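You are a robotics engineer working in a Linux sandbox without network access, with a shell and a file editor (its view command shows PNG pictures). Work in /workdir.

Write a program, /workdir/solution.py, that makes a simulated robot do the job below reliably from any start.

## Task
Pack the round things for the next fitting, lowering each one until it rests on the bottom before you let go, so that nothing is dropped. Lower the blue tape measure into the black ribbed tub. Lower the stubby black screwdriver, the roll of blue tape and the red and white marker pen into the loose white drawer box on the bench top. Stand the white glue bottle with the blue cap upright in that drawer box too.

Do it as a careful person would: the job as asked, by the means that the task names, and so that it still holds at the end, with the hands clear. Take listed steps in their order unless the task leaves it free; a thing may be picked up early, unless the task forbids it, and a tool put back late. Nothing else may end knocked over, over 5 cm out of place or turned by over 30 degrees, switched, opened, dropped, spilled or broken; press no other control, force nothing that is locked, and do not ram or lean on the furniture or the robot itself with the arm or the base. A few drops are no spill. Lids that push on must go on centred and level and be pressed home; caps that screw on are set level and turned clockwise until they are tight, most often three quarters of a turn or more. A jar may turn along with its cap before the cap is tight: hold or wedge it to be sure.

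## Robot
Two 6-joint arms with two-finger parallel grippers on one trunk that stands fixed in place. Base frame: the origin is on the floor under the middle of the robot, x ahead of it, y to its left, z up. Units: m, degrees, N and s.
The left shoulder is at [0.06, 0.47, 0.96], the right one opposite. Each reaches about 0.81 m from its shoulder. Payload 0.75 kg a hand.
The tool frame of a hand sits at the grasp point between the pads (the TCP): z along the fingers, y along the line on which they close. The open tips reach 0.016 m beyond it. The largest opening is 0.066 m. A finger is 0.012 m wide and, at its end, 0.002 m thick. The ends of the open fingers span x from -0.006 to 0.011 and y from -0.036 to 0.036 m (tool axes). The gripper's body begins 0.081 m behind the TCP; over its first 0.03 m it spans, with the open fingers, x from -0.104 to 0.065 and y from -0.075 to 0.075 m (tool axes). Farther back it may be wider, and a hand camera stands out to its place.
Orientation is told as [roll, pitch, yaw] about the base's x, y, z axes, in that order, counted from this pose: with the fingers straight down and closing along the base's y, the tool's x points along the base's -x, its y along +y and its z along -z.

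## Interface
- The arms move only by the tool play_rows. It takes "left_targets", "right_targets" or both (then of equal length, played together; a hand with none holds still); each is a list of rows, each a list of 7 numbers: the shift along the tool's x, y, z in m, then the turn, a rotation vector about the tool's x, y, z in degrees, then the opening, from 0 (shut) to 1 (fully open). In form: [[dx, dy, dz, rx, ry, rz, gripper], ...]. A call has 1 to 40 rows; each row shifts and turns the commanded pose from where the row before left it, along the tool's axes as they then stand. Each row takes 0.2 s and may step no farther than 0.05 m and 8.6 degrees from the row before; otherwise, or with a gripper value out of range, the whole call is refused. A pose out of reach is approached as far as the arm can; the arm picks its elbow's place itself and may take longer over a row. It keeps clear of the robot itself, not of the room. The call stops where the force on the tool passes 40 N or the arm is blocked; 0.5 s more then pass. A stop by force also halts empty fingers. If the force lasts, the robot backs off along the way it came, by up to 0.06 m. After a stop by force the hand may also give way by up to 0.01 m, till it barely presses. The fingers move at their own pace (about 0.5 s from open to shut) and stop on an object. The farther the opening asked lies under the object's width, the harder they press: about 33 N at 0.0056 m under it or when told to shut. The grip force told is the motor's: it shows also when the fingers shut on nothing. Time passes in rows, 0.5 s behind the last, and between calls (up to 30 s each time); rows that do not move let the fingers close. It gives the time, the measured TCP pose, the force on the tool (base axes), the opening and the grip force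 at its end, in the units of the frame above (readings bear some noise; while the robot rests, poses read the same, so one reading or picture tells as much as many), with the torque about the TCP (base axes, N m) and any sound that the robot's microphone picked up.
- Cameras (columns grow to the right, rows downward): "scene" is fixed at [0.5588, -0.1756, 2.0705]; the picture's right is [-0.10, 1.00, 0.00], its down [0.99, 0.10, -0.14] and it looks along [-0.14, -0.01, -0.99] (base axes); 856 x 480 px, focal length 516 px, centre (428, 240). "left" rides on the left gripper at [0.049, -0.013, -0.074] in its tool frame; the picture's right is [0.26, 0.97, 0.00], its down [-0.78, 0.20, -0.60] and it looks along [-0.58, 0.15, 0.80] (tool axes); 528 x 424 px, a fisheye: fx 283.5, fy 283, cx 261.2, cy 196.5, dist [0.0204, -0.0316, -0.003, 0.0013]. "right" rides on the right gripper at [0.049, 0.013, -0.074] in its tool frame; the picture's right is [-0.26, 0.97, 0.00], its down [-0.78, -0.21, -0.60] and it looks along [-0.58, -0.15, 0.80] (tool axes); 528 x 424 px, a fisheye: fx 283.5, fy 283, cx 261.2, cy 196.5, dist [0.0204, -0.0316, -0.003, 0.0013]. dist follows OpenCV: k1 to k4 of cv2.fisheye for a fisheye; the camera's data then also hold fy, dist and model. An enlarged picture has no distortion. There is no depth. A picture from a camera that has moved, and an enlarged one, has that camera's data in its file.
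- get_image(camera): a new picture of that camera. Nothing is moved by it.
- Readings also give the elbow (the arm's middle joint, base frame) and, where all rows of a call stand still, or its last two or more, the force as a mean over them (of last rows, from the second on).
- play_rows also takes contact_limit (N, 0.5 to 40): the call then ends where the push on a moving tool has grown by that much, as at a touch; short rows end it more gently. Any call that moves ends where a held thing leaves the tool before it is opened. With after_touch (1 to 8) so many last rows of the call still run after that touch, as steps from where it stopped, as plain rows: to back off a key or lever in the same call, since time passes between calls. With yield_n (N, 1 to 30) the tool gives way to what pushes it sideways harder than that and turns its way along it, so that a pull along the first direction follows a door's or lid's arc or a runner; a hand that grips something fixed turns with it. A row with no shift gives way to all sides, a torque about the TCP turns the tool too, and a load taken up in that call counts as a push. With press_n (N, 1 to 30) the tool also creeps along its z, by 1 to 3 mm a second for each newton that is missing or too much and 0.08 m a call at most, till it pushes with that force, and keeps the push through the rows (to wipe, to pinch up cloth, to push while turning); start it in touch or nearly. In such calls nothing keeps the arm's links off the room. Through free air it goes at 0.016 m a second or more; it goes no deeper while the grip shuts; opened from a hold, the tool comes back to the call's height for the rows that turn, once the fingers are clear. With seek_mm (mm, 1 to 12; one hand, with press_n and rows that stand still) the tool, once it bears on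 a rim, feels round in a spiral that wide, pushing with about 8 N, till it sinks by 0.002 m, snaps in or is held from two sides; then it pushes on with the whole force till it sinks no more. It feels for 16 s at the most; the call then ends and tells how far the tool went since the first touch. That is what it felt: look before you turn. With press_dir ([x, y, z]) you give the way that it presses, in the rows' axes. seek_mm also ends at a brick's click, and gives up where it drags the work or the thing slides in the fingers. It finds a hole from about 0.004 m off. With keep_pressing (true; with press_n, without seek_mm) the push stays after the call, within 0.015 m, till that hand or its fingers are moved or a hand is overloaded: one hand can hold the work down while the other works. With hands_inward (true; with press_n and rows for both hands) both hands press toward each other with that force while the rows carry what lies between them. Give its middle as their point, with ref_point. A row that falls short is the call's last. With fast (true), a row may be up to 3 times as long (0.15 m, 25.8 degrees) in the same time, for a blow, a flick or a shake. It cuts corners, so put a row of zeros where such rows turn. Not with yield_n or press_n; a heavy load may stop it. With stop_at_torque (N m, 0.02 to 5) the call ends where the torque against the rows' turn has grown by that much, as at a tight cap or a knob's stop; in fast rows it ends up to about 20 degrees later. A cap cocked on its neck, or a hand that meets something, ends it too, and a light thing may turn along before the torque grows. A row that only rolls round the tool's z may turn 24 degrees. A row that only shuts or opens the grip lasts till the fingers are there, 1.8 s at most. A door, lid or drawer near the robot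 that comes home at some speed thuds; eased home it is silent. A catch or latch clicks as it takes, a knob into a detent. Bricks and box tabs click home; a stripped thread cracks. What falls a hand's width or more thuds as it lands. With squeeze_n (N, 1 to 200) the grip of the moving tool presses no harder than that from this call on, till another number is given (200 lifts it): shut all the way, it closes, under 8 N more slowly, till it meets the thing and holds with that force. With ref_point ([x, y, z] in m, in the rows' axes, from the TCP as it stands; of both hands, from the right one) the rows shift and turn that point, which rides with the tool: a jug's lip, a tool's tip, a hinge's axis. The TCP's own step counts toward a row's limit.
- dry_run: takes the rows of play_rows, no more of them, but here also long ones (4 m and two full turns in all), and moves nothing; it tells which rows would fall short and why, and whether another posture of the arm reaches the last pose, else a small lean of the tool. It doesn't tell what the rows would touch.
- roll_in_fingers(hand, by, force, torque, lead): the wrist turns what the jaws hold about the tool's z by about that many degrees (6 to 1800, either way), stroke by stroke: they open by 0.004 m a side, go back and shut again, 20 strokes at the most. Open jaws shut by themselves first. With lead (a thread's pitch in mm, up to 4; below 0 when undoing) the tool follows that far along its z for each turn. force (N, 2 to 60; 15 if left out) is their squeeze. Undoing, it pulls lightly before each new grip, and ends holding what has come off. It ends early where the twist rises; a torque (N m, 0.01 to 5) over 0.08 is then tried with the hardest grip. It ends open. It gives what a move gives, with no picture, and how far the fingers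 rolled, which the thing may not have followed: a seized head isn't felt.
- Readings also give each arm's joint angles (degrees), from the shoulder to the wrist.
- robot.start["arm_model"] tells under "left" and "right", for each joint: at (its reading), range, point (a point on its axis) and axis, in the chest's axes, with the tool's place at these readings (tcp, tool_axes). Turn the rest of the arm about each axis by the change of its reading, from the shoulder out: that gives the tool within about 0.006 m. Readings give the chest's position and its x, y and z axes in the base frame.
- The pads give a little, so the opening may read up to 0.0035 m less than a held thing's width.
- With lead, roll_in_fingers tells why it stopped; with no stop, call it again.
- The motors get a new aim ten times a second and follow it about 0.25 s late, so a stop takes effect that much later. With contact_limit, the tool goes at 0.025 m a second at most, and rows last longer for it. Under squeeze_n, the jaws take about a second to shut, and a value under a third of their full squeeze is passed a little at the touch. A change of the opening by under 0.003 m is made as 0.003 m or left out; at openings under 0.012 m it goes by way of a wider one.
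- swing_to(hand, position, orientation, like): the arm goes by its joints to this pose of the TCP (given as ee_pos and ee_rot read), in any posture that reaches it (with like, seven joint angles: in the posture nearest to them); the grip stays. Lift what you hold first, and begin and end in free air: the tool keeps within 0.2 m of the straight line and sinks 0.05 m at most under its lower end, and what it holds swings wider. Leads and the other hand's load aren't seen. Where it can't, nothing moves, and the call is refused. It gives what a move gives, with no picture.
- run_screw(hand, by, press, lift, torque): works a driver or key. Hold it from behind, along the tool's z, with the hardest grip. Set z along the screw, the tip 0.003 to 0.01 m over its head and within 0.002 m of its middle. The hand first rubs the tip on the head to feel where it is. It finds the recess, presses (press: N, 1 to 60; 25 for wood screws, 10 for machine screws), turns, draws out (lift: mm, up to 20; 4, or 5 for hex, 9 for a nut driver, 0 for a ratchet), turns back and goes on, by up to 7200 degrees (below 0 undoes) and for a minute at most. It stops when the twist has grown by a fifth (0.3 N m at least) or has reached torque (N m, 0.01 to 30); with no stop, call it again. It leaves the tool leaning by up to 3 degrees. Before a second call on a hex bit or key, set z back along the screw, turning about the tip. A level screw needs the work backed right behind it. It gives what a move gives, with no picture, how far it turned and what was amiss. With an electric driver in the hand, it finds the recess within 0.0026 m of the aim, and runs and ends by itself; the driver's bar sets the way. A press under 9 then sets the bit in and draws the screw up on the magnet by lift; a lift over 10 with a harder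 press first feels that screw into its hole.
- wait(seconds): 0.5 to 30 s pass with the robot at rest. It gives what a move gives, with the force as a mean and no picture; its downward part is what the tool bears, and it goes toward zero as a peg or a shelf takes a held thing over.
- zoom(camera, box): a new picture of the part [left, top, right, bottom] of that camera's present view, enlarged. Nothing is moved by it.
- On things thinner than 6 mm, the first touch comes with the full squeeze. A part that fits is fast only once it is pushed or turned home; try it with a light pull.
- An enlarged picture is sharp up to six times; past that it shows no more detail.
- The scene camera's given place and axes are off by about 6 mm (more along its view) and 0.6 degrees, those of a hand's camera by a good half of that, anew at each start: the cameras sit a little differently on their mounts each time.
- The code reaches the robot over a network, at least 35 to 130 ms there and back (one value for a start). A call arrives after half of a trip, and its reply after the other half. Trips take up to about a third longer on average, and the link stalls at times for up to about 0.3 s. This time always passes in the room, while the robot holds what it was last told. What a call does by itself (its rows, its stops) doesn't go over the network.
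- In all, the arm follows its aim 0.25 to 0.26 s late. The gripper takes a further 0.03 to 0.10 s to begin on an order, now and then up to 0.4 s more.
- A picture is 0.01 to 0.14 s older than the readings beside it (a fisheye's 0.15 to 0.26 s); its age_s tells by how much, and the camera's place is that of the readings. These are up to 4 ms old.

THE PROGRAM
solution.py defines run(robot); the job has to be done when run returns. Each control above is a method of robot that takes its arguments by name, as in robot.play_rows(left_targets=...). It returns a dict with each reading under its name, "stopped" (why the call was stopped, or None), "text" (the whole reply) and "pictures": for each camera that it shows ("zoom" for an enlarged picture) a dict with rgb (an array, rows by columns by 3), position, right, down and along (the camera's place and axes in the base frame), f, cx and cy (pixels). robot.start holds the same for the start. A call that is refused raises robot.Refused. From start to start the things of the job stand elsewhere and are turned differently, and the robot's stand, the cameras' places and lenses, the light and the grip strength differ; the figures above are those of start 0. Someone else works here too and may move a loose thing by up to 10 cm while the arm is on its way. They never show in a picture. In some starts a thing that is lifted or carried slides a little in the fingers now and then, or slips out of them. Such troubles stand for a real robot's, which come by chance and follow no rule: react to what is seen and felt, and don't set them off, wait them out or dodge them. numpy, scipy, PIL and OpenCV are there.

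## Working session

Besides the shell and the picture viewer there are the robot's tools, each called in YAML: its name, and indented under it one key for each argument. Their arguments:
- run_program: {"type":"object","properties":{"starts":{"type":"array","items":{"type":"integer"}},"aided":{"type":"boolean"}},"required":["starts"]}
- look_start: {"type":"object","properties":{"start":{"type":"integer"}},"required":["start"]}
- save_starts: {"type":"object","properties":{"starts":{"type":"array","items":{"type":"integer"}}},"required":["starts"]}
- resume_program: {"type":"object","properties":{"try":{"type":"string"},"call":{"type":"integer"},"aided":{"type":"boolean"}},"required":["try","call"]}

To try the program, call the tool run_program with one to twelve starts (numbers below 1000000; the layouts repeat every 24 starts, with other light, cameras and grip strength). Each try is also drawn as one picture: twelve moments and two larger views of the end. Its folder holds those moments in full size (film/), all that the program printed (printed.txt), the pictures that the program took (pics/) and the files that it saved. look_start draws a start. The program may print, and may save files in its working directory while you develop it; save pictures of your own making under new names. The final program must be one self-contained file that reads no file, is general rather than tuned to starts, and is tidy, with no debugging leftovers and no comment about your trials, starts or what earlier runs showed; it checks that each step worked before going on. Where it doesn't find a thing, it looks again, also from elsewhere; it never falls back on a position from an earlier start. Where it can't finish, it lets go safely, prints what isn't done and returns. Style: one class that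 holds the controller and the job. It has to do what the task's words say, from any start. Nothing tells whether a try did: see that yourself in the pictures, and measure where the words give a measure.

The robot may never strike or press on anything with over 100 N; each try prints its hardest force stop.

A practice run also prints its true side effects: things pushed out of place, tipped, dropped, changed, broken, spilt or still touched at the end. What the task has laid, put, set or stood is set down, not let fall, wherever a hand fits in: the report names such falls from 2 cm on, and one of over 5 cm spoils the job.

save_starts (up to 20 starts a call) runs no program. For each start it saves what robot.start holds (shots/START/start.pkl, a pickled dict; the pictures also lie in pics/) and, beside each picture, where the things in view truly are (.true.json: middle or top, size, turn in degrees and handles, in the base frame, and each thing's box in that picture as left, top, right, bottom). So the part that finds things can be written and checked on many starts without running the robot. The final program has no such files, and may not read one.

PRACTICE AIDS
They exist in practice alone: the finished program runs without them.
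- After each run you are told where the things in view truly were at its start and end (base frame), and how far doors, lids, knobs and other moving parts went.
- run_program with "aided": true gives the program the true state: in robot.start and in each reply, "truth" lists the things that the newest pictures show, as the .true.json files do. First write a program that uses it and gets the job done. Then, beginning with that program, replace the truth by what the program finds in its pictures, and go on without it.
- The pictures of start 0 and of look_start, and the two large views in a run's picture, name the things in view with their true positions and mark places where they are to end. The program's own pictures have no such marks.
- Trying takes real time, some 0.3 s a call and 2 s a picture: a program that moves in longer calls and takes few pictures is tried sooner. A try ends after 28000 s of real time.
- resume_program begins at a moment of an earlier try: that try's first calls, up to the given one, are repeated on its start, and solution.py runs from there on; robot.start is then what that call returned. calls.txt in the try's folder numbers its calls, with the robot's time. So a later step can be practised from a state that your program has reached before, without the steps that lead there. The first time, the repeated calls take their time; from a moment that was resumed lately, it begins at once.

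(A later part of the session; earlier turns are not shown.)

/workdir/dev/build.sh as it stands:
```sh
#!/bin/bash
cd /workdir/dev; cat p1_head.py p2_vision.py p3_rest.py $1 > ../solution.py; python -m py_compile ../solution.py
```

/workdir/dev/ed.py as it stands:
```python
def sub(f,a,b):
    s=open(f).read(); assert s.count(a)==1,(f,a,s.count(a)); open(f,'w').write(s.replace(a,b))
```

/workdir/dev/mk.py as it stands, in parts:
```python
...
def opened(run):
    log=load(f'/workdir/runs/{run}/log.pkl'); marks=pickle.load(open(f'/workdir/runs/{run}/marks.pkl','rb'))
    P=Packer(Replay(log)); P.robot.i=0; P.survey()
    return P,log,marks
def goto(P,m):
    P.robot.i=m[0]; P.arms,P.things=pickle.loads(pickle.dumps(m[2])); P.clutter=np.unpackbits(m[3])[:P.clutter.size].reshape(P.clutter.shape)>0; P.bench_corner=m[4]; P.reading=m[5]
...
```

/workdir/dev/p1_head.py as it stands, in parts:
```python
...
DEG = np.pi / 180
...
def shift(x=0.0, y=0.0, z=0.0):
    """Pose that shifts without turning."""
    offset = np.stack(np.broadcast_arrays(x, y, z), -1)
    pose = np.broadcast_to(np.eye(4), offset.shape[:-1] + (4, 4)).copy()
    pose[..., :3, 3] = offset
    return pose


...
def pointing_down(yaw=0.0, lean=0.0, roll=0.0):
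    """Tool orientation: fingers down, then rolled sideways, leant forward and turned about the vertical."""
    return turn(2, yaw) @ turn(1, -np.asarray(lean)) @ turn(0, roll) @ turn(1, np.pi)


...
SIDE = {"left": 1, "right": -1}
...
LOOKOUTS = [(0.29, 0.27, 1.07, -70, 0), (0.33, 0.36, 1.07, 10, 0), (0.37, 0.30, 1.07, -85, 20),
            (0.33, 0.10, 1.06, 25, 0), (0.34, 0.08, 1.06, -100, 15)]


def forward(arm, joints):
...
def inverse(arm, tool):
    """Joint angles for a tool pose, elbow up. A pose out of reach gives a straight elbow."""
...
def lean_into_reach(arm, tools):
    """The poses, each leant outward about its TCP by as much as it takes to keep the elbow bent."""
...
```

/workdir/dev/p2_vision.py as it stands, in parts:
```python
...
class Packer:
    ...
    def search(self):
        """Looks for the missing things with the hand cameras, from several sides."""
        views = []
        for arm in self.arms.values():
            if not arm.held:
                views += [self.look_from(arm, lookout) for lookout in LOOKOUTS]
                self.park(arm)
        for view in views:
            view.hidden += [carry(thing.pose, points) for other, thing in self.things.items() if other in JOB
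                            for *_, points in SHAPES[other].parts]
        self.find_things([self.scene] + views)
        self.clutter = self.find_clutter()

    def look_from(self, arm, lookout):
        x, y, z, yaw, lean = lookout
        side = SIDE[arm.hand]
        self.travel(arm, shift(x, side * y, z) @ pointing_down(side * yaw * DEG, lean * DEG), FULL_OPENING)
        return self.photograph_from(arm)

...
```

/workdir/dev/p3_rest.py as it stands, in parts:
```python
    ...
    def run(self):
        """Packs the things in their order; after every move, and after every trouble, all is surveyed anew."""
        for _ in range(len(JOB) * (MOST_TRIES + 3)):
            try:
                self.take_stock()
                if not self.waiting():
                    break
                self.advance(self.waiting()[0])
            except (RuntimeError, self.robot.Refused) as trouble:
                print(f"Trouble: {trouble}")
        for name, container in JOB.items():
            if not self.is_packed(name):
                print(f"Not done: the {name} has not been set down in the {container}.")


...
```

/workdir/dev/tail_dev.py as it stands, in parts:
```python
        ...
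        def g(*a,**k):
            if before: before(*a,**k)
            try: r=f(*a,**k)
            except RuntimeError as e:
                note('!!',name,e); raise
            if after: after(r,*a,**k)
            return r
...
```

run_program:
  starts: [50008,50012,50013,50014,50015,50016,50017,50018,50019,50020,50021,50022]

```text
start 50008: the program ran to its end; ended at 354 s after 225 calls; force stops 0; side effects: none; picture: runs/039_start50008/film.png
truly, at the start (base frame, m): tape measure middle [0.403, -0.289, 0.853], turned 99.0 degrees; ribbed tub middle [0.33, -0.15, 0.855], turned -90.0 degrees; stubby screwdriver middle [0.327, -0.392, 0.836], turned -7.0 degrees; drawer box middle [0.621, 0.014, 0.87], turned 92.0 degrees; masking tape middle [0.331, 0.305, 0.832], turned -150.0 degrees; marker pen middle [0.316, 0.005, 0.829], turned -100.0 degrees; glue bottle middle [0.397, 0.455, 0.902], turned 109.0 degrees; glue bottle cap middle [0.397, 0.455, 0.976], turned 109.0 degrees
truly, at the end (base frame, m): tape measure middle [0.327, -0.15, 0.857], turned 2.0 degrees; ribbed tub middle [0.33, -0.15, 0.855], turned -90.0 degrees; stubby screwdriver middle [0.614, -0.103, 0.844], turned 14.0 degrees; drawer box middle [0.621, 0.014, 0.87], turned 92.0 degrees; masking tape middle [0.577, 0.034, 0.84], turned -61.0 degrees; marker pen middle [0.583, 0.14, 0.837], turned 0.0 degrees; glue bottle middle [0.545, 0.201, 0.91], turned 40.0 degrees
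truly, parts that move: right release lever of the drawer box slides from 0 (shut) to 4 (open) mm: -0 at the start, -0 to -0 on the way, -0 at the end; first runner screw slides from 0 (shut) to 12 (open) mm: 0 at the start, 0 to 0 on the way, 0 at the end; second runner screw slides from 0 (shut) to 12 (open) mm: 0 at the start, 0 to 0 on the way, 0 at the end; left release lever of the drawer box slides from 0 (shut) to 4 (open) mm: -0 at the start, -0 to -0 on the way, -0 at the end; drill chuck turns from 0 (shut) to 360 (open) degrees: 0 at the start, 0 to 0 on the way, 0 at the end; drill battery release button turns from 0 (shut) to 12 (open) degrees: -0 at the start, -0 to -0 on the way, -0 at the end; drill trigger slides from 0 (shut) to 8 (open) mm: -0 at the start, -0 to -0 on the way, -0 at the end; direction switch slides from 0 (shut) to 8 (open) mm: 0 at the start, 0 to 0 on the way, 0 at the end

start 50012: the program ran to its end; ended at 447 s after 263 calls; force stops 0; side effects: none; picture: runs/039_start50012/film.png
truly, at the start (base frame, m): tape measure middle [0.347, -0.388, 0.853], turned 127.0 degrees; ribbed tub middle [0.293, -0.123, 0.855], turned -179.0 degrees; stubby screwdriver middle [0.386, -0.283, 0.836], turned -140.0 degrees; drawer box middle [0.597, 0.083, 0.87], turned 90.0 degrees; masking tape middle [0.287, 0.302, 0.832], turned -108.0 degrees; marker pen middle [0.287, 0.006, 0.829], turned 159.0 degrees; glue bottle middle [0.427, 0.451, 0.902], turned 85.0 degrees; glue bottle cap middle [0.427, 0.451, 0.976], turned 85.0 degrees
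truly, at the end (base frame, m): tape measure middle [0.291, -0.122, 0.857], turned 134.0 degrees; ribbed tub middle [0.293, -0.123, 0.855], turned -179.0 degrees; stubby screwdriver middle [0.551, -0.033, 0.844], turned -151.0 degrees; drawer box middle [0.597, 0.083, 0.87], turned 90.0 degrees; masking tape middle [0.588, 0.239, 0.84], turned -30.0 degrees; marker pen middle [0.562, 0.13, 0.837], turned -180.0 degrees; glue bottle middle [0.503, 0.057, 0.91], turned 30.0 degrees
truly, parts that move: right release lever of the drawer box slides from 0 (shut) to 4 (open) mm: -0 at the start, -0 to -0 on the way, -0 at the end; first runner screw slides from 0 (shut) to 12 (open) mm: 0 at the start, 0 to 0 on the way, 0 at the end; second runner screw slides from 0 (shut) to 12 (open) mm: 0 at the start, 0 to 0 on the way, 0 at the end; third runner screw slides from 0 (shut) to 12 (open) mm: 0 at the start, 0 to 0 on the way, 0 at the end; left release lever of the drawer box slides from 0 (shut) to 4 (open) mm: -0 at the start, -0 to -0 on the way, -0 at the end; first nail slides from 0 (shut) to 14 (open) mm: 0 at the start, 0 to 0 on the way, 0 at the end; second nail slides from 0 (shut) to 14 (open) mm: 0 at the start, 0 to 0 on the way, 0 at the end; drill chuck turns from 0 (shut) to 360 (open) degrees: 0 at the start, 0 to 0 on the way, 0 at the end

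start 50013: the program ran to its end; ended at 363 s after 222 calls; force stops 0; side effects: none; picture: runs/039_start50013/film.png
truly, at the start (base frame, m): tape measure middle [0.351, -0.258, 0.853], turned -28.0 degrees; ribbed tub middle [0.259, -0.06, 0.855], turned 172.0 degrees; stubby screwdriver middle [0.262, -0.273, 0.836], turned -100.0 degrees; drawer box middle [0.619, 0.08, 0.87], turned -83.0 degrees; masking tape middle [0.259, 0.398, 0.832], turned -165.0 degrees; marker pen middle [0.298, 0.099, 0.829], turned -65.0 degrees; glue bottle middle [0.381, 0.514, 0.902], turned -126.0 degrees; glue bottle cap middle [0.381, 0.514, 0.976], turned -126.0 degrees
truly, at the end (base frame, m): tape measure middle [0.257, -0.058, 0.857], turned 15.0 degrees; ribbed tub middle [0.259, -0.06, 0.855], turned 172.0 degrees; stubby screwdriver middle [0.576, -0.056, 0.844], turned -152.0 degrees; drawer box middle [0.619, 0.08, 0.87], turned -83.0 degrees; masking tape middle [0.546, 0.092, 0.84], turned -78.0 degrees; marker pen middle [0.53, 0.213, 0.837], turned -135.0 degrees; glue bottle middle [0.62, 0.188, 0.91], turned 148.0 degrees
truly, parts that move: left release lever of the drawer box slides from 0 (shut) to 4 (open) mm: -0 at the start, -0 to -0 on the way, -0 at the end; first runner screw slides from 0 (shut) to 12 (open) mm: 0 at the start, 0 to 0 on the way, 0 at the end; second runner screw slides from 0 (shut) to 12 (open) mm: 0 at the start, 0 to 0 on the way, 0 at the end; third runner screw slides from 0 (shut) to 12 (open) mm: 0 at the start, 0 to 0 on the way, 0 at the end; right release lever of the drawer box slides from 0 (shut) to 4 (open) mm: -0 at the start, -0 to -0 on the way, -0 at the end; first nail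 slides from 0 (shut) to 14 (open) mm: 0 at the start, 0 to 0 on the way, 0 at the end; drill chuck turns from 0 (shut) to 360 (open) degrees: 0 at the start, 0 to 0 on the way, 0 at the end; drill trigger slides from 0 (shut) to 8 (open) mm: -0 at the start, -0 to -0 on the way, -0 at the end

start 50014: the program ran to its end; ended at 506 s after 276 calls; force stops 0; side effects: none; picture: runs/039_start50014/film.png
truly, at the start (base frame, m): tape measure middle [0.514, -0.221, 0.853], turned 4.0 degrees; ribbed tub middle [0.285, -0.111, 0.855], turned -100.0 degrees; stubby screwdriver middle [0.31, -0.256, 0.836], turned 106.0 degrees; drawer box middle [0.557, 0.122, 0.87], turned 90.0 degrees; masking tape middle [0.278, 0.363, 0.832], turned 159.0 degrees; marker pen middle [0.323, 0.061, 0.829], turned 61.0 degrees; glue bottle middle [0.358, 0.541, 0.902], turned 3.0 degrees; glue bottle cap middle [0.358, 0.541, 0.976], turned 3.0 degrees
truly, at the end (base frame, m): tape measure middle [0.286, -0.108, 0.857], turned 17.0 degrees; ribbed tub middle [0.285, -0.111, 0.855], turned -100.0 degrees; stubby screwdriver middle [0.471, 0.231, 0.844], turned 149.0 degrees; drawer box middle [0.557, 0.122, 0.87], turned 90.0 degrees; masking tape middle [0.58, 0.277, 0.84], turned -139.0 degrees; marker pen middle [0.497, 0.094, 0.837], turned -89.0 degrees; glue bottle middle [0.471, 0.304, 0.91], turned 18.0 degrees; glue bottle cap middle [0.471, 0.304, 0.984], turned 18.0 degrees
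truly, parts that move: first runner screw slides from 0 (shut) to 12 (open) mm: 0 at the start, 0 to 0 on the way, 0 at the end; second runner screw slides from 0 (shut) to 12 (open) mm: 0 at the start, 0 to 0 on the way, 0 at the end; first nail slides from 0 (shut) to 14 (open) mm: 0 at the start, 0 to 0 on the way, 0 at the end; left release lever of the drawer box slides from 0 (shut) to 4 (open) mm: -0 at the start, -0 to -0 on the way, -0 at the end; drill chuck turns from 0 (shut) to 360 (open) degrees: 0 at the start, 0 to 0 on the way, 0 at the end; drill battery release button turns from 0 (shut) to 12 (open) degrees: -0 at the start, -0 to -0 on the way, -0 at the end; drill trigger slides from 0 (shut) to 8 (open) mm: -0 at the start, -0 to -0 on the way, -0 at the end; direction switch slides from 0 (shut) to 8 (open) mm: 0 at the start, 0 to 0 on the way, 0 at the end
Trouble: the screwdriver is no longer where it was

start 50015: the program ran to its end; ended at 369 s after 226 calls; force stops 0; side effects: none; picture: runs/039_start50015/film.png
truly, at the start (base frame, m): tape measure middle [0.462, -0.262, 0.853], turned 81.0 degrees; ribbed tub middle [0.328, -0.135, 0.855], turned -68.0 degrees; stubby screwdriver middle [0.304, -0.435, 0.836], turned 162.0 degrees; drawer box middle [0.6, 0.05, 0.87], turned -90.0 degrees; masking tape middle [0.311, 0.213, 0.832], turned -11.0 degrees; marker pen middle [0.335, 0.006, 0.829], turned -175.0 degrees; glue bottle middle [0.37, 0.393, 0.902], turned -10.0 degrees; glue bottle cap middle [0.37, 0.393, 0.976], turned -10.0 degrees
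truly, at the end (base frame, m): tape measure middle [0.324, -0.134, 0.857], turned 0.0 degrees; ribbed tub middle [0.328, -0.135, 0.855], turned -68.0 degrees; stubby screwdriver middle [0.529, -0.105, 0.844], turned 93.0 degrees; drawer box middle [0.6, 0.05, 0.87], turned -90.0 degrees; masking tape middle [0.547, 0.072, 0.84], turned -55.0 degrees; marker pen middle [0.543, 0.197, 0.837], turned -134.0 degrees; glue bottle middle [0.491, 0.232, 0.91], turned 5.0 degrees
truly, parts that move: left release lever of the drawer box slides from 0 (shut) to 4 (open) mm: -0 at the start, -0 to -0 on the way, -0 at the end; first runner screw slides from 0 (shut) to 12 (open) mm: 0 at the start, 0 to 0 on the way, 0 at the end; second runner screw slides from 0 (shut) to 12 (open) mm: 0 at the start, 0 to 0 on the way, 0 at the end; right release lever of the drawer box slides from 0 (shut) to 4 (open) mm: -0 at the start, -0 to -0 on the way, -0 at the end; third runner screw slides from 0 (shut) to 12 (open) mm: 0 at the start, 0 to 0 on the way, 0 at the end; first nail slides from 0 (shut) to 14 (open) mm: 0 at the start, 0 to 0 on the way, 0 at the end; second nail slides from 0 (shut) to 14 (open) mm: 0 at the start, 0 to 0 on the way, 0 at the end; drill chuck turns from 0 (shut) to 360 (open) degrees: 0 at the start, 0 to 0 on the way, 0 at the end

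start 50016: the program ran to its end; ended at 374 s after 227 calls; force stops 0; side effects: none; picture: runs/039_start50016/film.png
truly, at the start (base frame, m): tape measure middle [0.579, -0.294, 0.853], turned 94.0 degrees; ribbed tub middle [0.382, -0.168, 0.855], turned -4.0 degrees; stubby screwdriver middle [0.455, -0.418, 0.836], turned 84.0 degrees; drawer box middle [0.65, 0.05, 0.87], turned -90.0 degrees; masking tape middle [0.359, 0.338, 0.832], turned -177.0 degrees; marker pen middle [0.352, 0.017, 0.829], turned -22.0 degrees; glue bottle middle [0.523, 0.384, 0.902], turned -99.0 degrees; glue bottle cap middle [0.523, 0.384, 0.976], turned -99.0 degrees
truly, at the end (base frame, m): tape measure middle [0.378, -0.167, 0.857], turned 136.0 degrees; ribbed tub middle [0.382, -0.168, 0.855], turned -4.0 degrees; stubby screwdriver middle [0.639, -0.103, 0.844], turned 4.0 degrees; drawer box middle [0.65, 0.05, 0.87], turned -90.0 degrees; masking tape middle [0.607, 0.063, 0.84], turned -121.0 degrees; marker pen middle [0.622, 0.17, 0.837], turned -14.0 degrees; glue bottle middle [0.649, 0.236, 0.91], turned -133.0 degrees
truly, parts that move: left release lever of the drawer box slides from 0 (shut) to 4 (open) mm: -0 at the start, -0 to -0 on the way, -0 at the end; first runner screw slides from 0 (shut) to 12 (open) mm: 0 at the start, 0 to 0 on the way, 0 at the end; second runner screw slides from 0 (shut) to 12 (open) mm: 0 at the start, 0 to 0 on the way, 0 at the end; right release lever of the drawer box slides from 0 (shut) to 4 (open) mm: -0 at the start, -0 to -0 on the way, -0 at the end; drill chuck turns from 0 (shut) to 360 (open) degrees: 0 at the start, 0 to 0 on the way, 0 at the end; drill battery release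 button turns from 0 (shut) to 12 (open) degrees: -0 at the start, -0 to -0 on the way, -0 at the end; third runner screw slides from 0 (shut) to 12 (open) mm: 0 at the start, 0 to 0 on the way, 0 at the end; first nail slides from 0 (shut) to 14 (open) mm: 0 at the start, 0 to 0 on the way, 0 at the end

start 50017: the program ran to its end; ended at 360 s after 226 calls; force stops 0; side effects: none; picture: runs/039_start50017/film.png
truly, at the start (base frame, m): tape measure middle [0.421, -0.33, 0.853], turned -83.0 degrees; ribbed tub middle [0.33, -0.143, 0.855], turned 0.0 degrees; stubby screwdriver middle [0.288, -0.34, 0.836], turned 156.0 degrees; drawer box middle [0.643, 0.033, 0.87], turned 85.0 degrees; masking tape middle [0.332, 0.332, 0.832], turned -27.0 degrees; marker pen middle [0.354, 0.061, 0.829], turned 35.0 degrees; glue bottle middle [0.404, 0.479, 0.902], turned -146.0 degrees; glue bottle cap middle [0.404, 0.479, 0.976], turned -146.0 degrees
truly, at the end (base frame, m): tape measure middle [0.33, -0.143, 0.857], turned 136.0 degrees; ribbed tub middle [0.33, -0.143, 0.855], turned 0.0 degrees; stubby screwdriver middle [0.587, -0.08, 0.844], turned -164.0 degrees; drawer box middle [0.643, 0.033, 0.87], turned 85.0 degrees; masking tape middle [0.591, 0.048, 0.84], turned 46.0 degrees; marker pen middle [0.624, 0.152, 0.837], turned -14.0 degrees; glue bottle middle [0.65, 0.212, 0.91], turned 155.0 degrees
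truly, parts that move: right release lever of the drawer box slides from 0 (shut) to 4 (open) mm: -0 at the start, -0 to -0 on the way, -0 at the end; first runner screw slides from 0 (shut) to 12 (open) mm: 0 at the start, 0 to 0 on the way, 0 at the end; second runner screw slides from 0 (shut) to 12 (open) mm: 0 at the start, 0 to 0 on the way, 0 at the end; left release lever of the drawer box slides from 0 (shut) to 4 (open) mm: -0 at the start, -0 to -0 on the way, -0 at the end; drill chuck turns from 0 (shut) to 360 (open) degrees: 0 at the start, 0 to 0 on the way, 0 at the end; drill battery release button turns from 0 (shut) to 12 (open) degrees: -0 at the start, -0 to -0 on the way, -0 at the end; drill trigger slides from 0 (shut) to 8 (open) mm: -0 at the start, -0 to -0 on the way, -0 at the end; direction switch slides from 0 (shut) to 8 (open) mm: 0 at the start, 0 to 0 on the way, 0 at the end

start 50018: the program ran to its end; ended at 368 s after 227 calls; force stops 0; side effects: none; picture: runs/039_start50018/film.png
truly, at the start (base frame, m): tape measure middle [0.44, -0.348, 0.853], turned -122.0 degrees; ribbed tub middle [0.336, -0.163, 0.855], turned 86.0 degrees; stubby screwdriver middle [0.316, -0.367, 0.836], turned 54.0 degrees; drawer box middle [0.6, 0.05, 0.87], turned -90.0 degrees; masking tape middle [0.326, 0.202, 0.832], turned -128.0 degrees; marker pen middle [0.303, 0.002, 0.829], turned -55.0 degrees; glue bottle middle [0.451, 0.491, 0.902], turned -165.0 degrees; glue bottle cap middle [0.451, 0.491, 0.976], turned -165.0 degrees
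truly, at the end (base frame, m): tape measure middle [0.337, -0.163, 0.857], turned 136.0 degrees; ribbed tub middle [0.336, -0.163, 0.855], turned 86.0 degrees; stubby screwdriver middle [0.588, -0.067, 0.844], turned 15.0 degrees; drawer box middle [0.6, 0.05, 0.87], turned -90.0 degrees; masking tape middle [0.549, 0.06, 0.84], turned -172.0 degrees; marker pen middle [0.555, 0.171, 0.837], turned -29.0 degrees; glue bottle middle [0.601, 0.232, 0.91], turned 144.0 degrees
truly, parts that move: left release lever of the drawer box slides from 0 (shut) to 4 (open) mm: -0 at the start, -0 to -0 on the way, -0 at the end; first runner screw slides from 0 (shut) to 12 (open) mm: 0 at the start, 0 to 0 on the way, 0 at the end; second runner screw slides from 0 (shut) to 12 (open) mm: 0 at the start, 0 to 0 on the way, 0 at the end; right release lever of the drawer box slides from 0 (shut) to 4 (open) mm: -0 at the start, -0 to -0 on the way, -0 at the end; second nail slides from 0 (shut) to 14 (open) mm: 0 at the start, 0 to 0 on the way, 0 at the end; drill chuck turns from 0 (shut) to 360 (open) degrees: 0 at the start, 0 to 0 on the way, 0 at the end; drill battery release button turns from 0 (shut) to 12 (open) degrees: -0 at the start, -0 to -0 on the way, -0 at the end; drill trigger slides from 0 (shut) to 8 (open) mm: -0 at the start, -0 to -0 on the way, -0 at the end

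start 50019: the program ran to its end; ended at 378 s after 222 calls; force stops 0; side effects: none; picture: runs/039_start50019/film.png
truly, at the start (base frame, m): tape measure middle [0.594, -0.292, 0.853], turned -95.0 degrees; ribbed tub middle [0.38, -0.131, 0.855], turned 108.0 degrees; stubby screwdriver middle [0.34, -0.388, 0.836], turned 100.0 degrees; drawer box middle [0.65, 0.05, 0.87], turned -90.0 degrees; masking tape middle [0.381, 0.345, 0.832], turned 174.0 degrees; marker pen middle [0.401, 0.071, 0.829], turned -103.0 degrees; glue bottle middle [0.515, 0.415, 0.902], turned -88.0 degrees; glue bottle cap middle [0.515, 0.415, 0.976], turned -88.0 degrees; side panel middle [0.645, -0.55, 0.835], turned -90.0 degrees
truly, at the end (base frame, m): tape measure middle [0.381, -0.134, 0.857], turned 136.0 degrees; ribbed tub middle [0.38, -0.131, 0.855], turned 108.0 degrees; stubby screwdriver middle [0.638, -0.067, 0.844], turned 17.0 degrees; drawer box middle [0.65, 0.05, 0.87], turned -90.0 degrees; masking tape middle [0.607, 0.084, 0.84], turned 123.0 degrees; marker pen middle [0.592, 0.195, 0.837], turned 165.0 degrees; glue bottle middle [0.637, 0.242, 0.91], turned -148.0 degrees
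truly, parts that move: left release lever of the drawer box slides from 0 (shut) to 4 (open) mm: -0 at the start, -0 to -0 on the way, -0 at the end; first runner screw slides from 0 (shut) to 12 (open) mm: 0 at the start, 0 to 0 on the way, 0 at the end; second runner screw slides from 0 (shut) to 12 (open) mm: 0 at the start, 0 to 0 on the way, 0 at the end; right release lever of the drawer box slides from 0 (shut) to 4 (open) mm: -0 at the start, -0 to -0 on the way, -0 at the end; drill chuck turns from 0 (shut) to 360 (open) degrees: 0 at the start, 0 to 0 on the way, 0 at the end; drill battery release button turns from 0 (shut) to 12 (open) degrees: -0 at the start, -0 to -0 on the way, -0 at the end; drill trigger slides from 0 (shut) to 8 (open) mm: -0 at the start, -0 to -0 on the way, -0 at the end; first nail slides from 0 (shut) to 14 (open) mm: 0 at the start, 0 to 0 on the way, 0 at the end

start 50020: the program ran to its end; ended at 439 s after 238 calls; force stops 0; side effects: none; picture: runs/039_start50020/film.png
truly, at the start (base frame, m): tape measure middle [0.341, -0.286, 0.853], turned 79.0 degrees; ribbed tub middle [0.276, -0.056, 0.855], turned -94.0 degrees; stubby screwdriver middle [0.289, -0.172, 0.836], turned -5.0 degrees; drawer box middle [0.55, 0.1, 0.87], turned -90.0 degrees; masking tape middle [0.285, 0.32, 0.832], turned 13.0 degrees; marker pen middle [0.292, 0.127, 0.829], turned 23.0 degrees; glue bottle middle [0.262, 0.475, 0.902], turned -159.0 degrees; glue bottle cap middle [0.262, 0.475, 0.976], turned -159.0 degrees
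truly, at the end (base frame, m): tape measure middle [0.274, -0.055, 0.857], turned 14.0 degrees; ribbed tub middle [0.276, -0.056, 0.855], turned -94.0 degrees; stubby screwdriver middle [0.517, 0.005, 0.844], turned 65.0 degrees; drawer box middle [0.55, 0.1, 0.87], turned -90.0 degrees; masking tape middle [0.482, 0.11, 0.84], turned -53.0 degrees; marker pen middle [0.516, 0.218, 0.838], turned -1.0 degrees; glue bottle middle [0.608, 0.282, 0.91], turned -114.0 degrees
truly, parts that move: first runner screw slides from 0 (shut) to 12 (open) mm: 0 at the start, 0 to 0 on the way, 0 at the end; second runner screw slides from 0 (shut) to 12 (open) mm: 0 at the start, 0 to 0 on the way, 0 at the end; third runner screw slides from 0 (shut) to 12 (open) mm: 0 at the start, 0 to 0 on the way, 0 at the end; right release lever of the drawer box slides from 0 (shut) to 4 (open) mm: -0 at the start, -0 to -0 on the way, -0 at the end; first nail slides from 0 (shut) to 14 (open) mm: 0 at the start, 0 to 0 on the way, 0 at the end; drill chuck turns from 0 (shut) to 360 (open) degrees: 0 at the start, 0 to 0 on the way, 0 at the end; drill battery release button turns from 0 (shut) to 12 (open) degrees: -0 at the start, -0 to -0 on the way, -0 at the end; drill trigger slides from 0 (shut) to 8 (open) mm: -0 at the start, -0 to -0 on the way, -0 at the end
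Trouble: the marker is no longer where it was

start 50021: the program ran to its end; ended at 366 s after 229 calls; force stops 0; side effects: none; picture: runs/039_start50021/film.png
truly, at the start (base frame, m): tape measure middle [0.581, -0.267, 0.853], turned 3.0 degrees; ribbed tub middle [0.371, -0.153, 0.855], turned 3.0 degrees; stubby screwdriver middle [0.44, -0.371, 0.836], turned 172.0 degrees; drawer box middle [0.65, 0.05, 0.87], turned -90.0 degrees; masking tape middle [0.371, 0.205, 0.832], turned -117.0 degrees; marker pen middle [0.356, 0.031, 0.829], turned 0.0 degrees; glue bottle middle [0.454, 0.424, 0.902], turned -169.0 degrees; glue bottle cap middle [0.454, 0.424, 0.976], turned -169.0 degrees
truly, at the end (base frame, m): tape measure middle [0.371, -0.151, 0.857], turned -1.0 degrees; ribbed tub middle [0.371, -0.153, 0.855], turned 3.0 degrees; stubby screwdriver middle [0.566, -0.102, 0.844], turned 2.0 degrees; drawer box middle [0.65, 0.05, 0.87], turned -90.0 degrees; masking tape middle [0.599, 0.059, 0.84], turned -162.0 degrees; marker pen middle [0.621, 0.167, 0.837], turned -15.0 degrees; glue bottle middle [0.638, 0.232, 0.91], turned 111.0 degrees
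truly, parts that move: left release lever of the drawer box slides from 0 (shut) to 4 (open) mm: -0 at the start, -0 to -0 on the way, -0 at the end; first runner screw slides from 0 (shut) to 12 (open) mm: 0 at the start, 0 to 0 on the way, 0 at the end; second runner screw slides from 0 (shut) to 12 (open) mm: 0 at the start, 0 to 0 on the way, 0 at the end; right release lever of the drawer box slides from 0 (shut) to 4 (open) mm: -0 at the start, -0 to -0 on the way, -0 at the end; drill chuck turns from 0 (shut) to 360 (open) degrees: 0 at the start, 0 to 0 on the way, 0 at the end; third runner screw slides from 0 (shut) to 12 (open) mm: 0 at the start, 0 to 0 on the way, 0 at the end; drill battery release button turns from 0 (shut) to 12 (open) degrees: -0 at the start, -0 to -0 on the way, -0 at the end; first nail slides from 0 (shut) to 14 (open) mm: 0 at the start, 0 to 0 on the way, 0 at the end

start 50022: the program ran to its end; ended at 519 s after 280 calls; force stops 0; side effects: none; picture: runs/039_start50022/film.png
truly, at the start (base frame, m): tape measure middle [0.348, -0.174, 0.853], turned 159.0 degrees; ribbed tub middle [0.322, -0.018, 0.855], turned -161.0 degrees; stubby screwdriver middle [0.454, -0.279, 0.836], turned -176.0 degrees; drawer box middle [0.615, 0.157, 0.87], turned 86.0 degrees; masking tape middle [0.324, 0.343, 0.832], turned 156.0 degrees; marker pen middle [0.296, 0.142, 0.829], turned 45.0 degrees; glue bottle middle [0.457, 0.512, 0.902], turned -50.0 degrees; glue bottle cap middle [0.457, 0.512, 0.976], turned -50.0 degrees
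truly, at the end (base frame, m): tape measure middle [0.318, -0.019, 0.857], turned -15.0 degrees; ribbed tub middle [0.322, -0.018, 0.855], turned -161.0 degrees; stubby screwdriver middle [0.621, 0.227, 0.844], turned -32.0 degrees; drawer box middle [0.615, 0.157, 0.87], turned 86.0 degrees; masking tape middle [0.544, 0.123, 0.84], turned 117.0 degrees; marker pen middle [0.56, 0.306, 0.837], turned 30.0 degrees; glue bottle middle [0.661, 0.286, 0.91], turned -109.0 degrees
truly, parts that move: first runner screw slides from 0 (shut) to 12 (open) mm: 0 at the start, 0 to 0 on the way, 0 at the end; left release lever of the drawer box slides from 0 (shut) to 4 (open) mm: -0 at the start, -0 to -0 on the way, -0 at the end; second runner screw slides from 0 (shut) to 12 (open) mm: 0 at the start, 0 to 0 on the way, 0 at the end; third runner screw slides from 0 (shut) to 12 (open) mm: 0 at the start, 0 to 0 on the way, 0 at the end; first nail slides from 0 (shut) to 14 (open) mm: 0 at the start, 0 to 0 on the way, 0 at the end; drill chuck turns from 0 (shut) to 360 (open) degrees: 0 at the start, 0 to 0 on the way, 0 at the end
Trouble: the screwdriver can't be reached
Trouble: the tape roll is no longer where it was
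```

```bash
cd /workdir/dev; grep -h '!!' ../runs/039*/notes.txt | cut -c1-120; cat > inject.py <<'E'
import random
blind=random.choice([['glue bottle','marker'],['screwdriver','tape roll'],['tape measure','glue bottle'],['tub','marker']])
print('blind overhead for',blind)
matches=P.matches
P.matches=lambda names,view,expected: matches([n for n in names if not(view is P.scene and n in blind)],view,expected)
E
```

```text
[115 226s] !! check_scene the screwdriver is no longer where it was
[115 226s] !! pick_up the screwdriver is no longer where it was
[154 295s] !! descend the marker is no longer where it was
[154 295s] !! pick_up the marker is no longer where it was
[70 118s] !! plan the screwdriver can't be reached
[159 323s] !! descend the tape roll is no longer where it was
[159 323s] !! pick_up the tape roll is no longer where it was
```

run_program:
  starts: [0,3,9,12,20]

```text
start 0: the program ran to its end; ended at 836 s after 421 calls; force stops 0; side effects: none; picture: runs/040_start0/film.png
truly, at the start (base frame, m): tape measure middle [0.579, -0.294, 0.853], turned 94.0 degrees; ribbed tub middle [0.382, -0.168, 0.855], turned -4.0 degrees; stubby screwdriver middle [0.455, -0.418, 0.836], turned 84.0 degrees; drawer box middle [0.65, 0.05, 0.87], turned -90.0 degrees; masking tape middle [0.359, 0.338, 0.832], turned -177.0 degrees; marker pen middle [0.352, 0.017, 0.829], turned -23.0 degrees; glue bottle middle [0.523, 0.384, 0.902], turned -99.0 degrees; glue bottle cap middle [0.523, 0.384, 0.976], turned -99.0 degrees
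truly, at the end (base frame, m): tape measure middle [0.386, -0.168, 0.857], turned 153.0 degrees; ribbed tub middle [0.382, -0.168, 0.855], turned -4.0 degrees; stubby screwdriver middle [0.697, 0.194, 0.844], turned 1.0 degrees; drawer box middle [0.65, 0.05, 0.87], turned -90.0 degrees; masking tape middle [0.607, 0.061, 0.84], turned -120.0 degrees; marker pen middle [0.593, 0.19, 0.837], turned -45.0 degrees; glue bottle middle [0.542, 0.157, 0.91], turned -159.0 degrees
truly, parts that move: left release lever of the drawer box slides from 0 (shut) to 4 (open) mm: -0 at the start, -0 to -0 on the way, -0 at the end; first runner screw slides from 0 (shut) to 12 (open) mm: 0 at the start, 0 to 0 on the way, 0 at the end; second runner screw slides from 0 (shut) to 12 (open) mm: 0 at the start, 0 to 0 on the way, 0 at the end; right release lever of the drawer box slides from 0 (shut) to 4 (open) mm: -0 at the start, -0 to -0 on the way, -0 at the end; drill battery release button turns from 0 (shut) to 12 (open) degrees: -0 at the start, -0 to -0 on the way, -0 at the end; third runner screw slides from 0 (shut) to 12 (open) mm: 0 at the start, 0 to 0 on the way, 0 at the end; first nail slides from 0 (shut) to 14 (open) mm: 0 at the start, 0 to 0 on the way, 0 at the end
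blind overhead for ['tape measure', 'glue bottle']

start 3: the program ran to its end; ended at 1175 s after 539 calls; force stops 0; side effects: none; picture: runs/040_start3/film.png
truly, at the start (base frame, m): tape measure middle [0.594, -0.292, 0.853], turned -95.0 degrees; ribbed tub middle [0.38, -0.131, 0.855], turned 108.0 degrees; stubby screwdriver middle [0.34, -0.388, 0.836], turned 100.0 degrees; drawer box middle [0.65, 0.05, 0.87], turned -90.0 degrees; masking tape middle [0.381, 0.345, 0.832], turned 174.0 degrees; marker pen middle [0.401, 0.071, 0.829], turned -103.0 degrees; glue bottle middle [0.515, 0.415, 0.902], turned -88.0 degrees; third runner screw middle [0.645, -0.645, 0.847], slid to 0.0 (shut 0.0, open 0.012); glue bottle cap middle [0.515, 0.415, 0.976], turned -88.0 degrees; side panel middle [0.645, -0.55, 0.835], turned -90.0 degrees
truly, at the end (base frame, m): tape measure middle [0.38, -0.129, 0.857], turned 13.0 degrees; ribbed tub middle [0.38, -0.131, 0.855], turned 108.0 degrees; stubby screwdriver middle [0.636, -0.068, 0.844], turned 17.0 degrees; drawer box middle [0.65, 0.05, 0.87], turned -90.0 degrees; masking tape middle [0.606, 0.082, 0.84], turned 124.0 degrees; marker pen middle [0.59, 0.193, 0.837], turned 150.0 degrees; glue bottle middle [0.642, 0.229, 0.91], turned -133.0 degrees
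truly, parts that move: third runner screw slides from 0 (shut) to 12 (open) mm: 0 at the start, 0 to 0 on the way, 0 at the end; left release lever of the drawer box slides from 0 (shut) to 4 (open) mm: -0 at the start, -0 to -0 on the way, -0 at the end; first runner screw slides from 0 (shut) to 12 (open) mm: 0 at the start, 0 to 0 on the way, 0 at the end; second runner screw slides from 0 (shut) to 12 (open) mm: 0 at the start, 0 to 0 on the way, 0 at the end; right release lever of the drawer box slides from 0 (shut) to 4 (open) mm: -0 at the start, -0 to -0 on the way, -0 at the end; drill chuck turns from 0 (shut) to 360 (open) degrees: 0 at the start, 0 to 0 on the way, 0 at the end; drill battery release button turns from 0 (shut) to 12 (open) degrees: -0 at the start, -0 to -0 on the way, -0 at the end; drill trigger slides from 0 (shut) to 8 (open) mm: -0 at the start, -0 to -0 on the way, -0 at the end
blind overhead for ['tape measure', 'glue bottle']
Trouble: the glue bottle can't be found
Trouble: the glue bottle can't be found
Trouble: the glue bottle can't be found
Trouble: the glue bottle can't be found
Trouble: the glue bottle can't be found
Trouble: the glue bottle can't be found
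Trouble: the glue bottle can't be found
Not done: the glue bottle has not been set down in the box.

start 9: the program ran to its end; ended at 1316 s after 607 calls; force stops 0; side effects: none; picture: runs/040_start9/film.png
truly, at the start (base frame, m): tape measure middle [0.445, -0.28, 0.853], turned 67.0 degrees; ribbed tub middle [0.309, -0.081, 0.855], turned -5.0 degrees; stubby screwdriver middle [0.315, -0.33, 0.836], turned 141.0 degrees; drawer box middle [0.678, 0.096, 0.87], turned 86.0 degrees; masking tape middle [0.411, 0.349, 0.832], turned 87.0 degrees; marker pen middle [0.377, 0.156, 0.829], turned -124.0 degrees; glue bottle middle [0.425, 0.549, 0.902], turned -149.0 degrees; glue bottle cap middle [0.425, 0.549, 0.976], turned -149.0 degrees
truly, at the end (base frame, m): tape measure middle [0.308, -0.083, 0.857], turned 0.0 degrees; ribbed tub middle [0.309, -0.081, 0.855], turned -5.0 degrees; stubby screwdriver middle [0.711, 0.236, 0.844], turned -3.0 degrees; drawer box middle [0.678, 0.096, 0.87], turned 86.0 degrees; masking tape middle [0.624, 0.099, 0.84], turned 129.0 degrees; marker pen middle [0.636, 0.195, 0.837], turned 165.0 degrees; glue bottle middle [0.608, 0.279, 0.91], turned -178.0 degrees
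truly, parts that move: first runner screw slides from 0 (shut) to 12 (open) mm: 0 at the start, 0 to 0 on the way, 0 at the end; second runner screw slides from 0 (shut) to 12 (open) mm: 0 at the start, 0 to 0 on the way, 0 at the end; third runner screw slides from 0 (shut) to 12 (open) mm: 0 at the start, 0 to 0 on the way, 0 at the end; left release lever of the drawer box slides from 0 (shut) to 4 (open) mm: -0 at the start, -0 to -0 on the way, -0 at the end; first nail slides from 0 (shut) to 14 (open) mm: 0 at the start, 0 to 0 on the way, 0 at the end; second nail slides from 0 (shut) to 14 (open) mm: 0 at the start, 0 to 0 on the way, 0 at the end; spare battery release button turns from 0 (shut) to 12 (open) degrees: -0 at the start, -0 to -0 on the way, -0 at the end; drill chuck turns from 0 (shut) to 360 (open) degrees: 0 at the start, 0 to 0 on the way, 0 at the end
blind overhead for ['tub', 'marker']
Trouble: the marker is no longer where it was
Trouble: the marker can't be found
Trouble: the marker can't be found
Trouble: the marker can't be found
Trouble: the marker can't be found
Trouble: the marker can't be found
Trouble: the marker can't be found
Not done: the marker has not been set down in the box.

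start 12: the program ran to its end; ended at 828 s after 420 calls; force stops 0; side effects: none; picture: runs/040_start12/film.png
truly, at the start (base frame, m): tape measure middle [0.433, -0.151, 0.853], turned 8.0 degrees; ribbed tub middle [0.33, -0.05, 0.855], turned -90.0 degrees; stubby screwdriver middle [0.37, -0.279, 0.836], turned -112.0 degrees; drawer box middle [0.67, 0.119, 0.87], turned 91.0 degrees; masking tape middle [0.359, 0.365, 0.832], turned 66.0 degrees; marker pen middle [0.342, 0.12, 0.829], turned 100.0 degrees; glue bottle middle [0.332, 0.534, 0.902], turned 129.0 degrees; glue bottle cap middle [0.332, 0.534, 0.976], turned 129.0 degrees
truly, at the end (base frame, m): tape measure middle [0.33, -0.048, 0.857], turned 10.0 degrees; ribbed tub middle [0.33, -0.05, 0.855], turned -90.0 degrees; stubby screwdriver middle [0.68, 0.25, 0.844], turned 1.0 degrees; drawer box middle [0.67, 0.119, 0.87], turned 91.0 degrees; masking tape middle [0.627, 0.104, 0.84], turned 123.0 degrees; marker pen middle [0.61, 0.284, 0.837], turned 30.0 degrees; glue bottle middle [0.56, 0.191, 0.91], turned 59.0 degrees
truly, parts that move: first runner screw slides from 0 (shut) to 12 (open) mm: 0 at the start, 0 to 0 on the way, 0 at the end; second runner screw slides from 0 (shut) to 12 (open) mm: 0 at the start, 0 to 0 on the way, 0 at the end; third runner screw slides from 0 (shut) to 12 (open) mm: 0 at the start, 0 to 0 on the way, 0 at the end; left release lever of the drawer box slides from 0 (shut) to 4 (open) mm: -0 at the start, -0 to -0 on the way, -0 at the end; first nail slides from 0 (shut) to 14 (open) mm: 0 at the start, 0 to 0 on the way, 0 at the end; spare battery release button turns from 0 (shut) to 12 (open) degrees: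 -0 at the start, -0 to -0 on the way, -0 at the end; drill chuck turns from 0 (shut) to 360 (open) degrees: 0 at the start, 0 to 0 on the way, 0 at the end; drill battery release button turns from 0 (shut) to 12 (open) degrees: -0 at the start, -0 to -0 on the way, -0 at the end
blind overhead for ['tape measure', 'glue bottle']

start 20: the program ran to its end; ended at 852 s after 418 calls; force stops 0; side effects: none; picture: runs/040_start20/film.png
truly, at the start (base frame, m): tape measure middle [0.347, -0.388, 0.853], turned 127.0 degrees; ribbed tub middle [0.293, -0.123, 0.855], turned -179.0 degrees; stubby screwdriver middle [0.386, -0.283, 0.836], turned -140.0 degrees; drawer box middle [0.597, 0.083, 0.87], turned 90.0 degrees; masking tape middle [0.287, 0.302, 0.832], turned -108.0 degrees; marker pen middle [0.287, 0.006, 0.829], turned 160.0 degrees; glue bottle middle [0.427, 0.451, 0.902], turned 85.0 degrees; glue bottle cap middle [0.427, 0.451, 0.976], turned 85.0 degrees
truly, at the end (base frame, m): tape measure middle [0.291, -0.123, 0.857], turned 150.0 degrees; ribbed tub middle [0.293, -0.123, 0.855], turned -179.0 degrees; stubby screwdriver middle [0.553, -0.034, 0.844], turned -152.0 degrees; drawer box middle [0.597, 0.083, 0.87], turned 90.0 degrees; masking tape middle [0.587, 0.241, 0.84], turned -30.0 degrees; marker pen middle [0.565, 0.133, 0.837], turned 180.0 degrees; glue bottle middle [0.503, 0.061, 0.91], turned 30.0 degrees
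truly, parts that move: right release lever of the drawer box slides from 0 (shut) to 4 (open) mm: -0 at the start, -0 to -0 on the way, -0 at the end; first runner screw slides from 0 (shut) to 12 (open) mm: 0 at the start, 0 to 0 on the way, 0 at the end; second runner screw slides from 0 (shut) to 12 (open) mm: 0 at the start, 0 to 0 on the way, 0 at the end; third runner screw slides from 0 (shut) to 12 (open) mm: 0 at the start, 0 to 0 on the way, 0 at the end; left release lever of the drawer box slides from 0 (shut) to 4 (open) mm: -0 at the start, -0 to -0 on the way, -0 at the end; first nail slides from 0 (shut) to 14 (open) mm: 0 at the start, 0 to 0 on the way, 0 at the end; second nail slides from 0 (shut) to 14 (open) mm: 0 at the start, 0 to 0 on the way, 0 at the end; drill chuck turns from 0 (shut) to 360 (open) degrees: 0 at the start, 0 to 0 on the way, 0 at the end
blind overhead for ['glue bottle', 'marker']
```

```bash
cd /workdir/dev; cat > e14.py <<'E'
from ed import sub
sub('p1_head.py','''            (0.33, 0.10, 1.06, 25, 0), (0.34, 0.08, 1.06, -100, 15)]
''','''            (0.33, 0.10, 1.06, 25, 0), (0.34, 0.08, 1.06, -100, 15)]
BOX_LOOKOUT = (0.52, 0.2, 1.09, -30, 20)                        # from here it sees over the near wall of the box
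''')
sub('p2_vision.py','''                views += [self.look_from(arm, lookout) for lookout in LOOKOUTS]
                self.park''','''                views += [self.look_from(arm, lookout) for lookout in (*LOOKOUTS, BOX_LOOKOUT)]
                self.park''')
sub('p3_rest.py','''the {name} has not been set down in the {container}.")''','''the {name} is not seen to rest properly in the {container}.")''')
E
python e14.py; cat > q17.py <<'E'
from mk import *
P,log,marks=opened('040_start3'); goto(P,[m for m in marks if m[1]=='survey'][-1])
for arm in P.arms.values():
    x,y,z,yaw,lean=BOX_LOOKOUT; s=SIDE[arm.hand]; g=shift(x,s*y,z)@pointing_down(s*yaw*DEG,lean*DEG)
    print(inverse(arm.true,g)/DEG, inverse(arm.true,lean_into_reach(arm.true,g[None])[0])/DEG, (g@arm.mount)[:3,2:].T)
E
python q17.py; sed -i "s/^blind=.*/blind=['glue bottle','marker']/" inject.py; ./build.sh tail_dev.py
```

```text
[-30.827  36.84   38.958   0.284  84.204  -0.806] [-30.828  35.339  41.751   0.289  81.412  -0.82 ] [[ 0.784 -0.277 -0.555]
 [ 0.452  0.224  1.143]]
[30.581 30.878 48.716 -0.202 80.407  0.58 ] [30.581 30.878 48.716 -0.202 80.407  0.58 ] [[ 0.785  0.276 -0.555]
 [ 0.452 -0.224  1.143]]
```

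```bash
cd /workdir/dev; sed -i 's/^BOX_LOOKOUT = (0.52, 0.2, 1.09, -30, 20)   /BOX_LOOKOUT = (0.48, 0.24, 1.08, -25, 5)   /' p1_head.py; grep -n BOX_LOOKOUT p1_head.py; python q17.py; ./build.sh tail_dev.py
```

```text
115:BOX_LOOKOUT = (0.48, 0.24, 1.08, -25, 5)                        # from here it sees over the near wall of the box
[-29.235  35.89   40.246   0.373  98.877  -4.162] [-29.236  35.394  41.076   0.374  98.043  -4.167] [[ 0.65  -0.136 -0.748]
 [ 0.425  0.251  1.15 ]]
[28.9   29.995 49.822 -0.341 95.194  3.854] [28.9   29.995 49.822 -0.341 95.194  3.854] [[ 0.651  0.134 -0.747]
 [ 0.425 -0.251  1.149]]
```

run_program:
  starts: [3,9]

```text
start 3: the program ran to its end; ended at 794 s after 379 calls; force stops 0; side effects: none; picture: runs/041_start3/film.png
truly, at the start (base frame, m): tape measure middle [0.594, -0.292, 0.853], turned -95.0 degrees; ribbed tub middle [0.38, -0.131, 0.855], turned 108.0 degrees; stubby screwdriver middle [0.34, -0.388, 0.836], turned 100.0 degrees; drawer box middle [0.65, 0.05, 0.87], turned -90.0 degrees; masking tape middle [0.381, 0.345, 0.832], turned 174.0 degrees; marker pen middle [0.401, 0.071, 0.829], turned -103.0 degrees; glue bottle middle [0.515, 0.415, 0.902], turned -88.0 degrees; third runner screw middle [0.645, -0.645, 0.847], slid to 0.0 (shut 0.0, open 0.012); glue bottle cap middle [0.515, 0.415, 0.976], turned -88.0 degrees; side panel middle [0.645, -0.55, 0.835], turned -90.0 degrees
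truly, at the end (base frame, m): tape measure middle [0.378, -0.129, 0.857], turned 136.0 degrees; ribbed tub middle [0.38, -0.131, 0.855], turned 108.0 degrees; stubby screwdriver middle [0.636, -0.069, 0.844], turned 17.0 degrees; drawer box middle [0.65, 0.05, 0.87], turned -90.0 degrees; masking tape middle [0.605, 0.081, 0.84], turned 122.0 degrees; marker pen middle [0.59, 0.19, 0.837], turned 165.0 degrees; glue bottle middle [0.661, 0.229, 0.91], turned -147.0 degrees
truly, parts that move: third runner screw slides from 0 (shut) to 12 (open) mm: 0 at the start, 0 to 0 on the way, 0 at the end; left release lever of the drawer box slides from 0 (shut) to 4 (open) mm: -0 at the start, -0 to -0 on the way, -0 at the end; first runner screw slides from 0 (shut) to 12 (open) mm: 0 at the start, 0 to 0 on the way, 0 at the end; second runner screw slides from 0 (shut) to 12 (open) mm: 0 at the start, 0 to 0 on the way, 0 at the end; right release lever of the drawer box slides from 0 (shut) to 4 (open) mm: -0 at the start, -0 to -0 on the way, -0 at the end; drill chuck turns from 0 (shut) to 360 (open) degrees: 0 at the start, 0 to 0 on the way, 0 at the end; drill battery release button turns from 0 (shut) to 12 (open) degrees: -0 at the start, -0 to -0 on the way, -0 at the end; drill trigger slides from 0 (shut) to 8 (open) mm: -0 at the start, -0 to -0 on the way, -0 at the end
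blind overhead for ['glue bottle', 'marker']

start 9: the program ran to its end; ended at 1390 s after 622 calls; force stops 0; side effects: none; picture: runs/041_start9/film.png
truly, at the start (base frame, m): tape measure middle [0.445, -0.28, 0.853], turned 67.0 degrees; ribbed tub middle [0.309, -0.081, 0.855], turned -5.0 degrees; stubby screwdriver middle [0.315, -0.33, 0.836], turned 141.0 degrees; drawer box middle [0.678, 0.096, 0.87], turned 86.0 degrees; masking tape middle [0.411, 0.349, 0.832], turned 87.0 degrees; marker pen middle [0.377, 0.156, 0.829], turned -124.0 degrees; glue bottle middle [0.425, 0.549, 0.902], turned -149.0 degrees; glue bottle cap middle [0.425, 0.549, 0.976], turned -149.0 degrees
truly, at the end (base frame, m): tape measure middle [0.309, -0.081, 0.857], turned 1.0 degrees; ribbed tub middle [0.309, -0.081, 0.855], turned -5.0 degrees; stubby screwdriver middle [0.72, 0.2, 0.844], turned -16.0 degrees; drawer box middle [0.678, 0.096, 0.87], turned 87.0 degrees; masking tape middle [0.637, 0.123, 0.84], turned 144.0 degrees; marker pen middle [0.642, 0.252, 0.837], turned 15.0 degrees; glue bottle middle [0.425, 0.549, 0.902], turned -149.0 degrees
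truly, parts that move: first runner screw slides from 0 (shut) to 12 (open) mm: 0 at the start, 0 to 0 on the way, 0 at the end; second runner screw slides from 0 (shut) to 12 (open) mm: 0 at the start, 0 to 0 on the way, 0 at the end; third runner screw slides from 0 (shut) to 12 (open) mm: 0 at the start, 0 to 0 on the way, 0 at the end; left release lever of the drawer box slides from 0 (shut) to 4 (open) mm: -0 at the start, -0 to -0 on the way, -0 at the end; first nail slides from 0 (shut) to 14 (open) mm: 0 at the start, 0 to 0 on the way, 0 at the end; second nail slides from 0 (shut) to 14 (open) mm: 0 at the start, 0 to 0 on the way, 0 at the end; drill chuck turns from 0 (shut) to 360 (open) degrees: 0 at the start, 0 to 0 on the way, 0 at the end; spare battery release button turns from 0 (shut) to 12 (open) degrees: -0 at the start, -0 to -0 on the way, -0 at the end
blind overhead for ['glue bottle', 'marker']
Trouble: the glue bottle can't be found
Trouble: the glue bottle can't be found
Trouble: the glue bottle can't be found
Trouble: the glue bottle can't be found
Trouble: the glue bottle can't be found
Trouble: the glue bottle can't be found
Trouble: the glue bottle can't be found
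Trouble: the glue bottle can't be found
Not done: the glue bottle is not seen to rest properly in the box.
```

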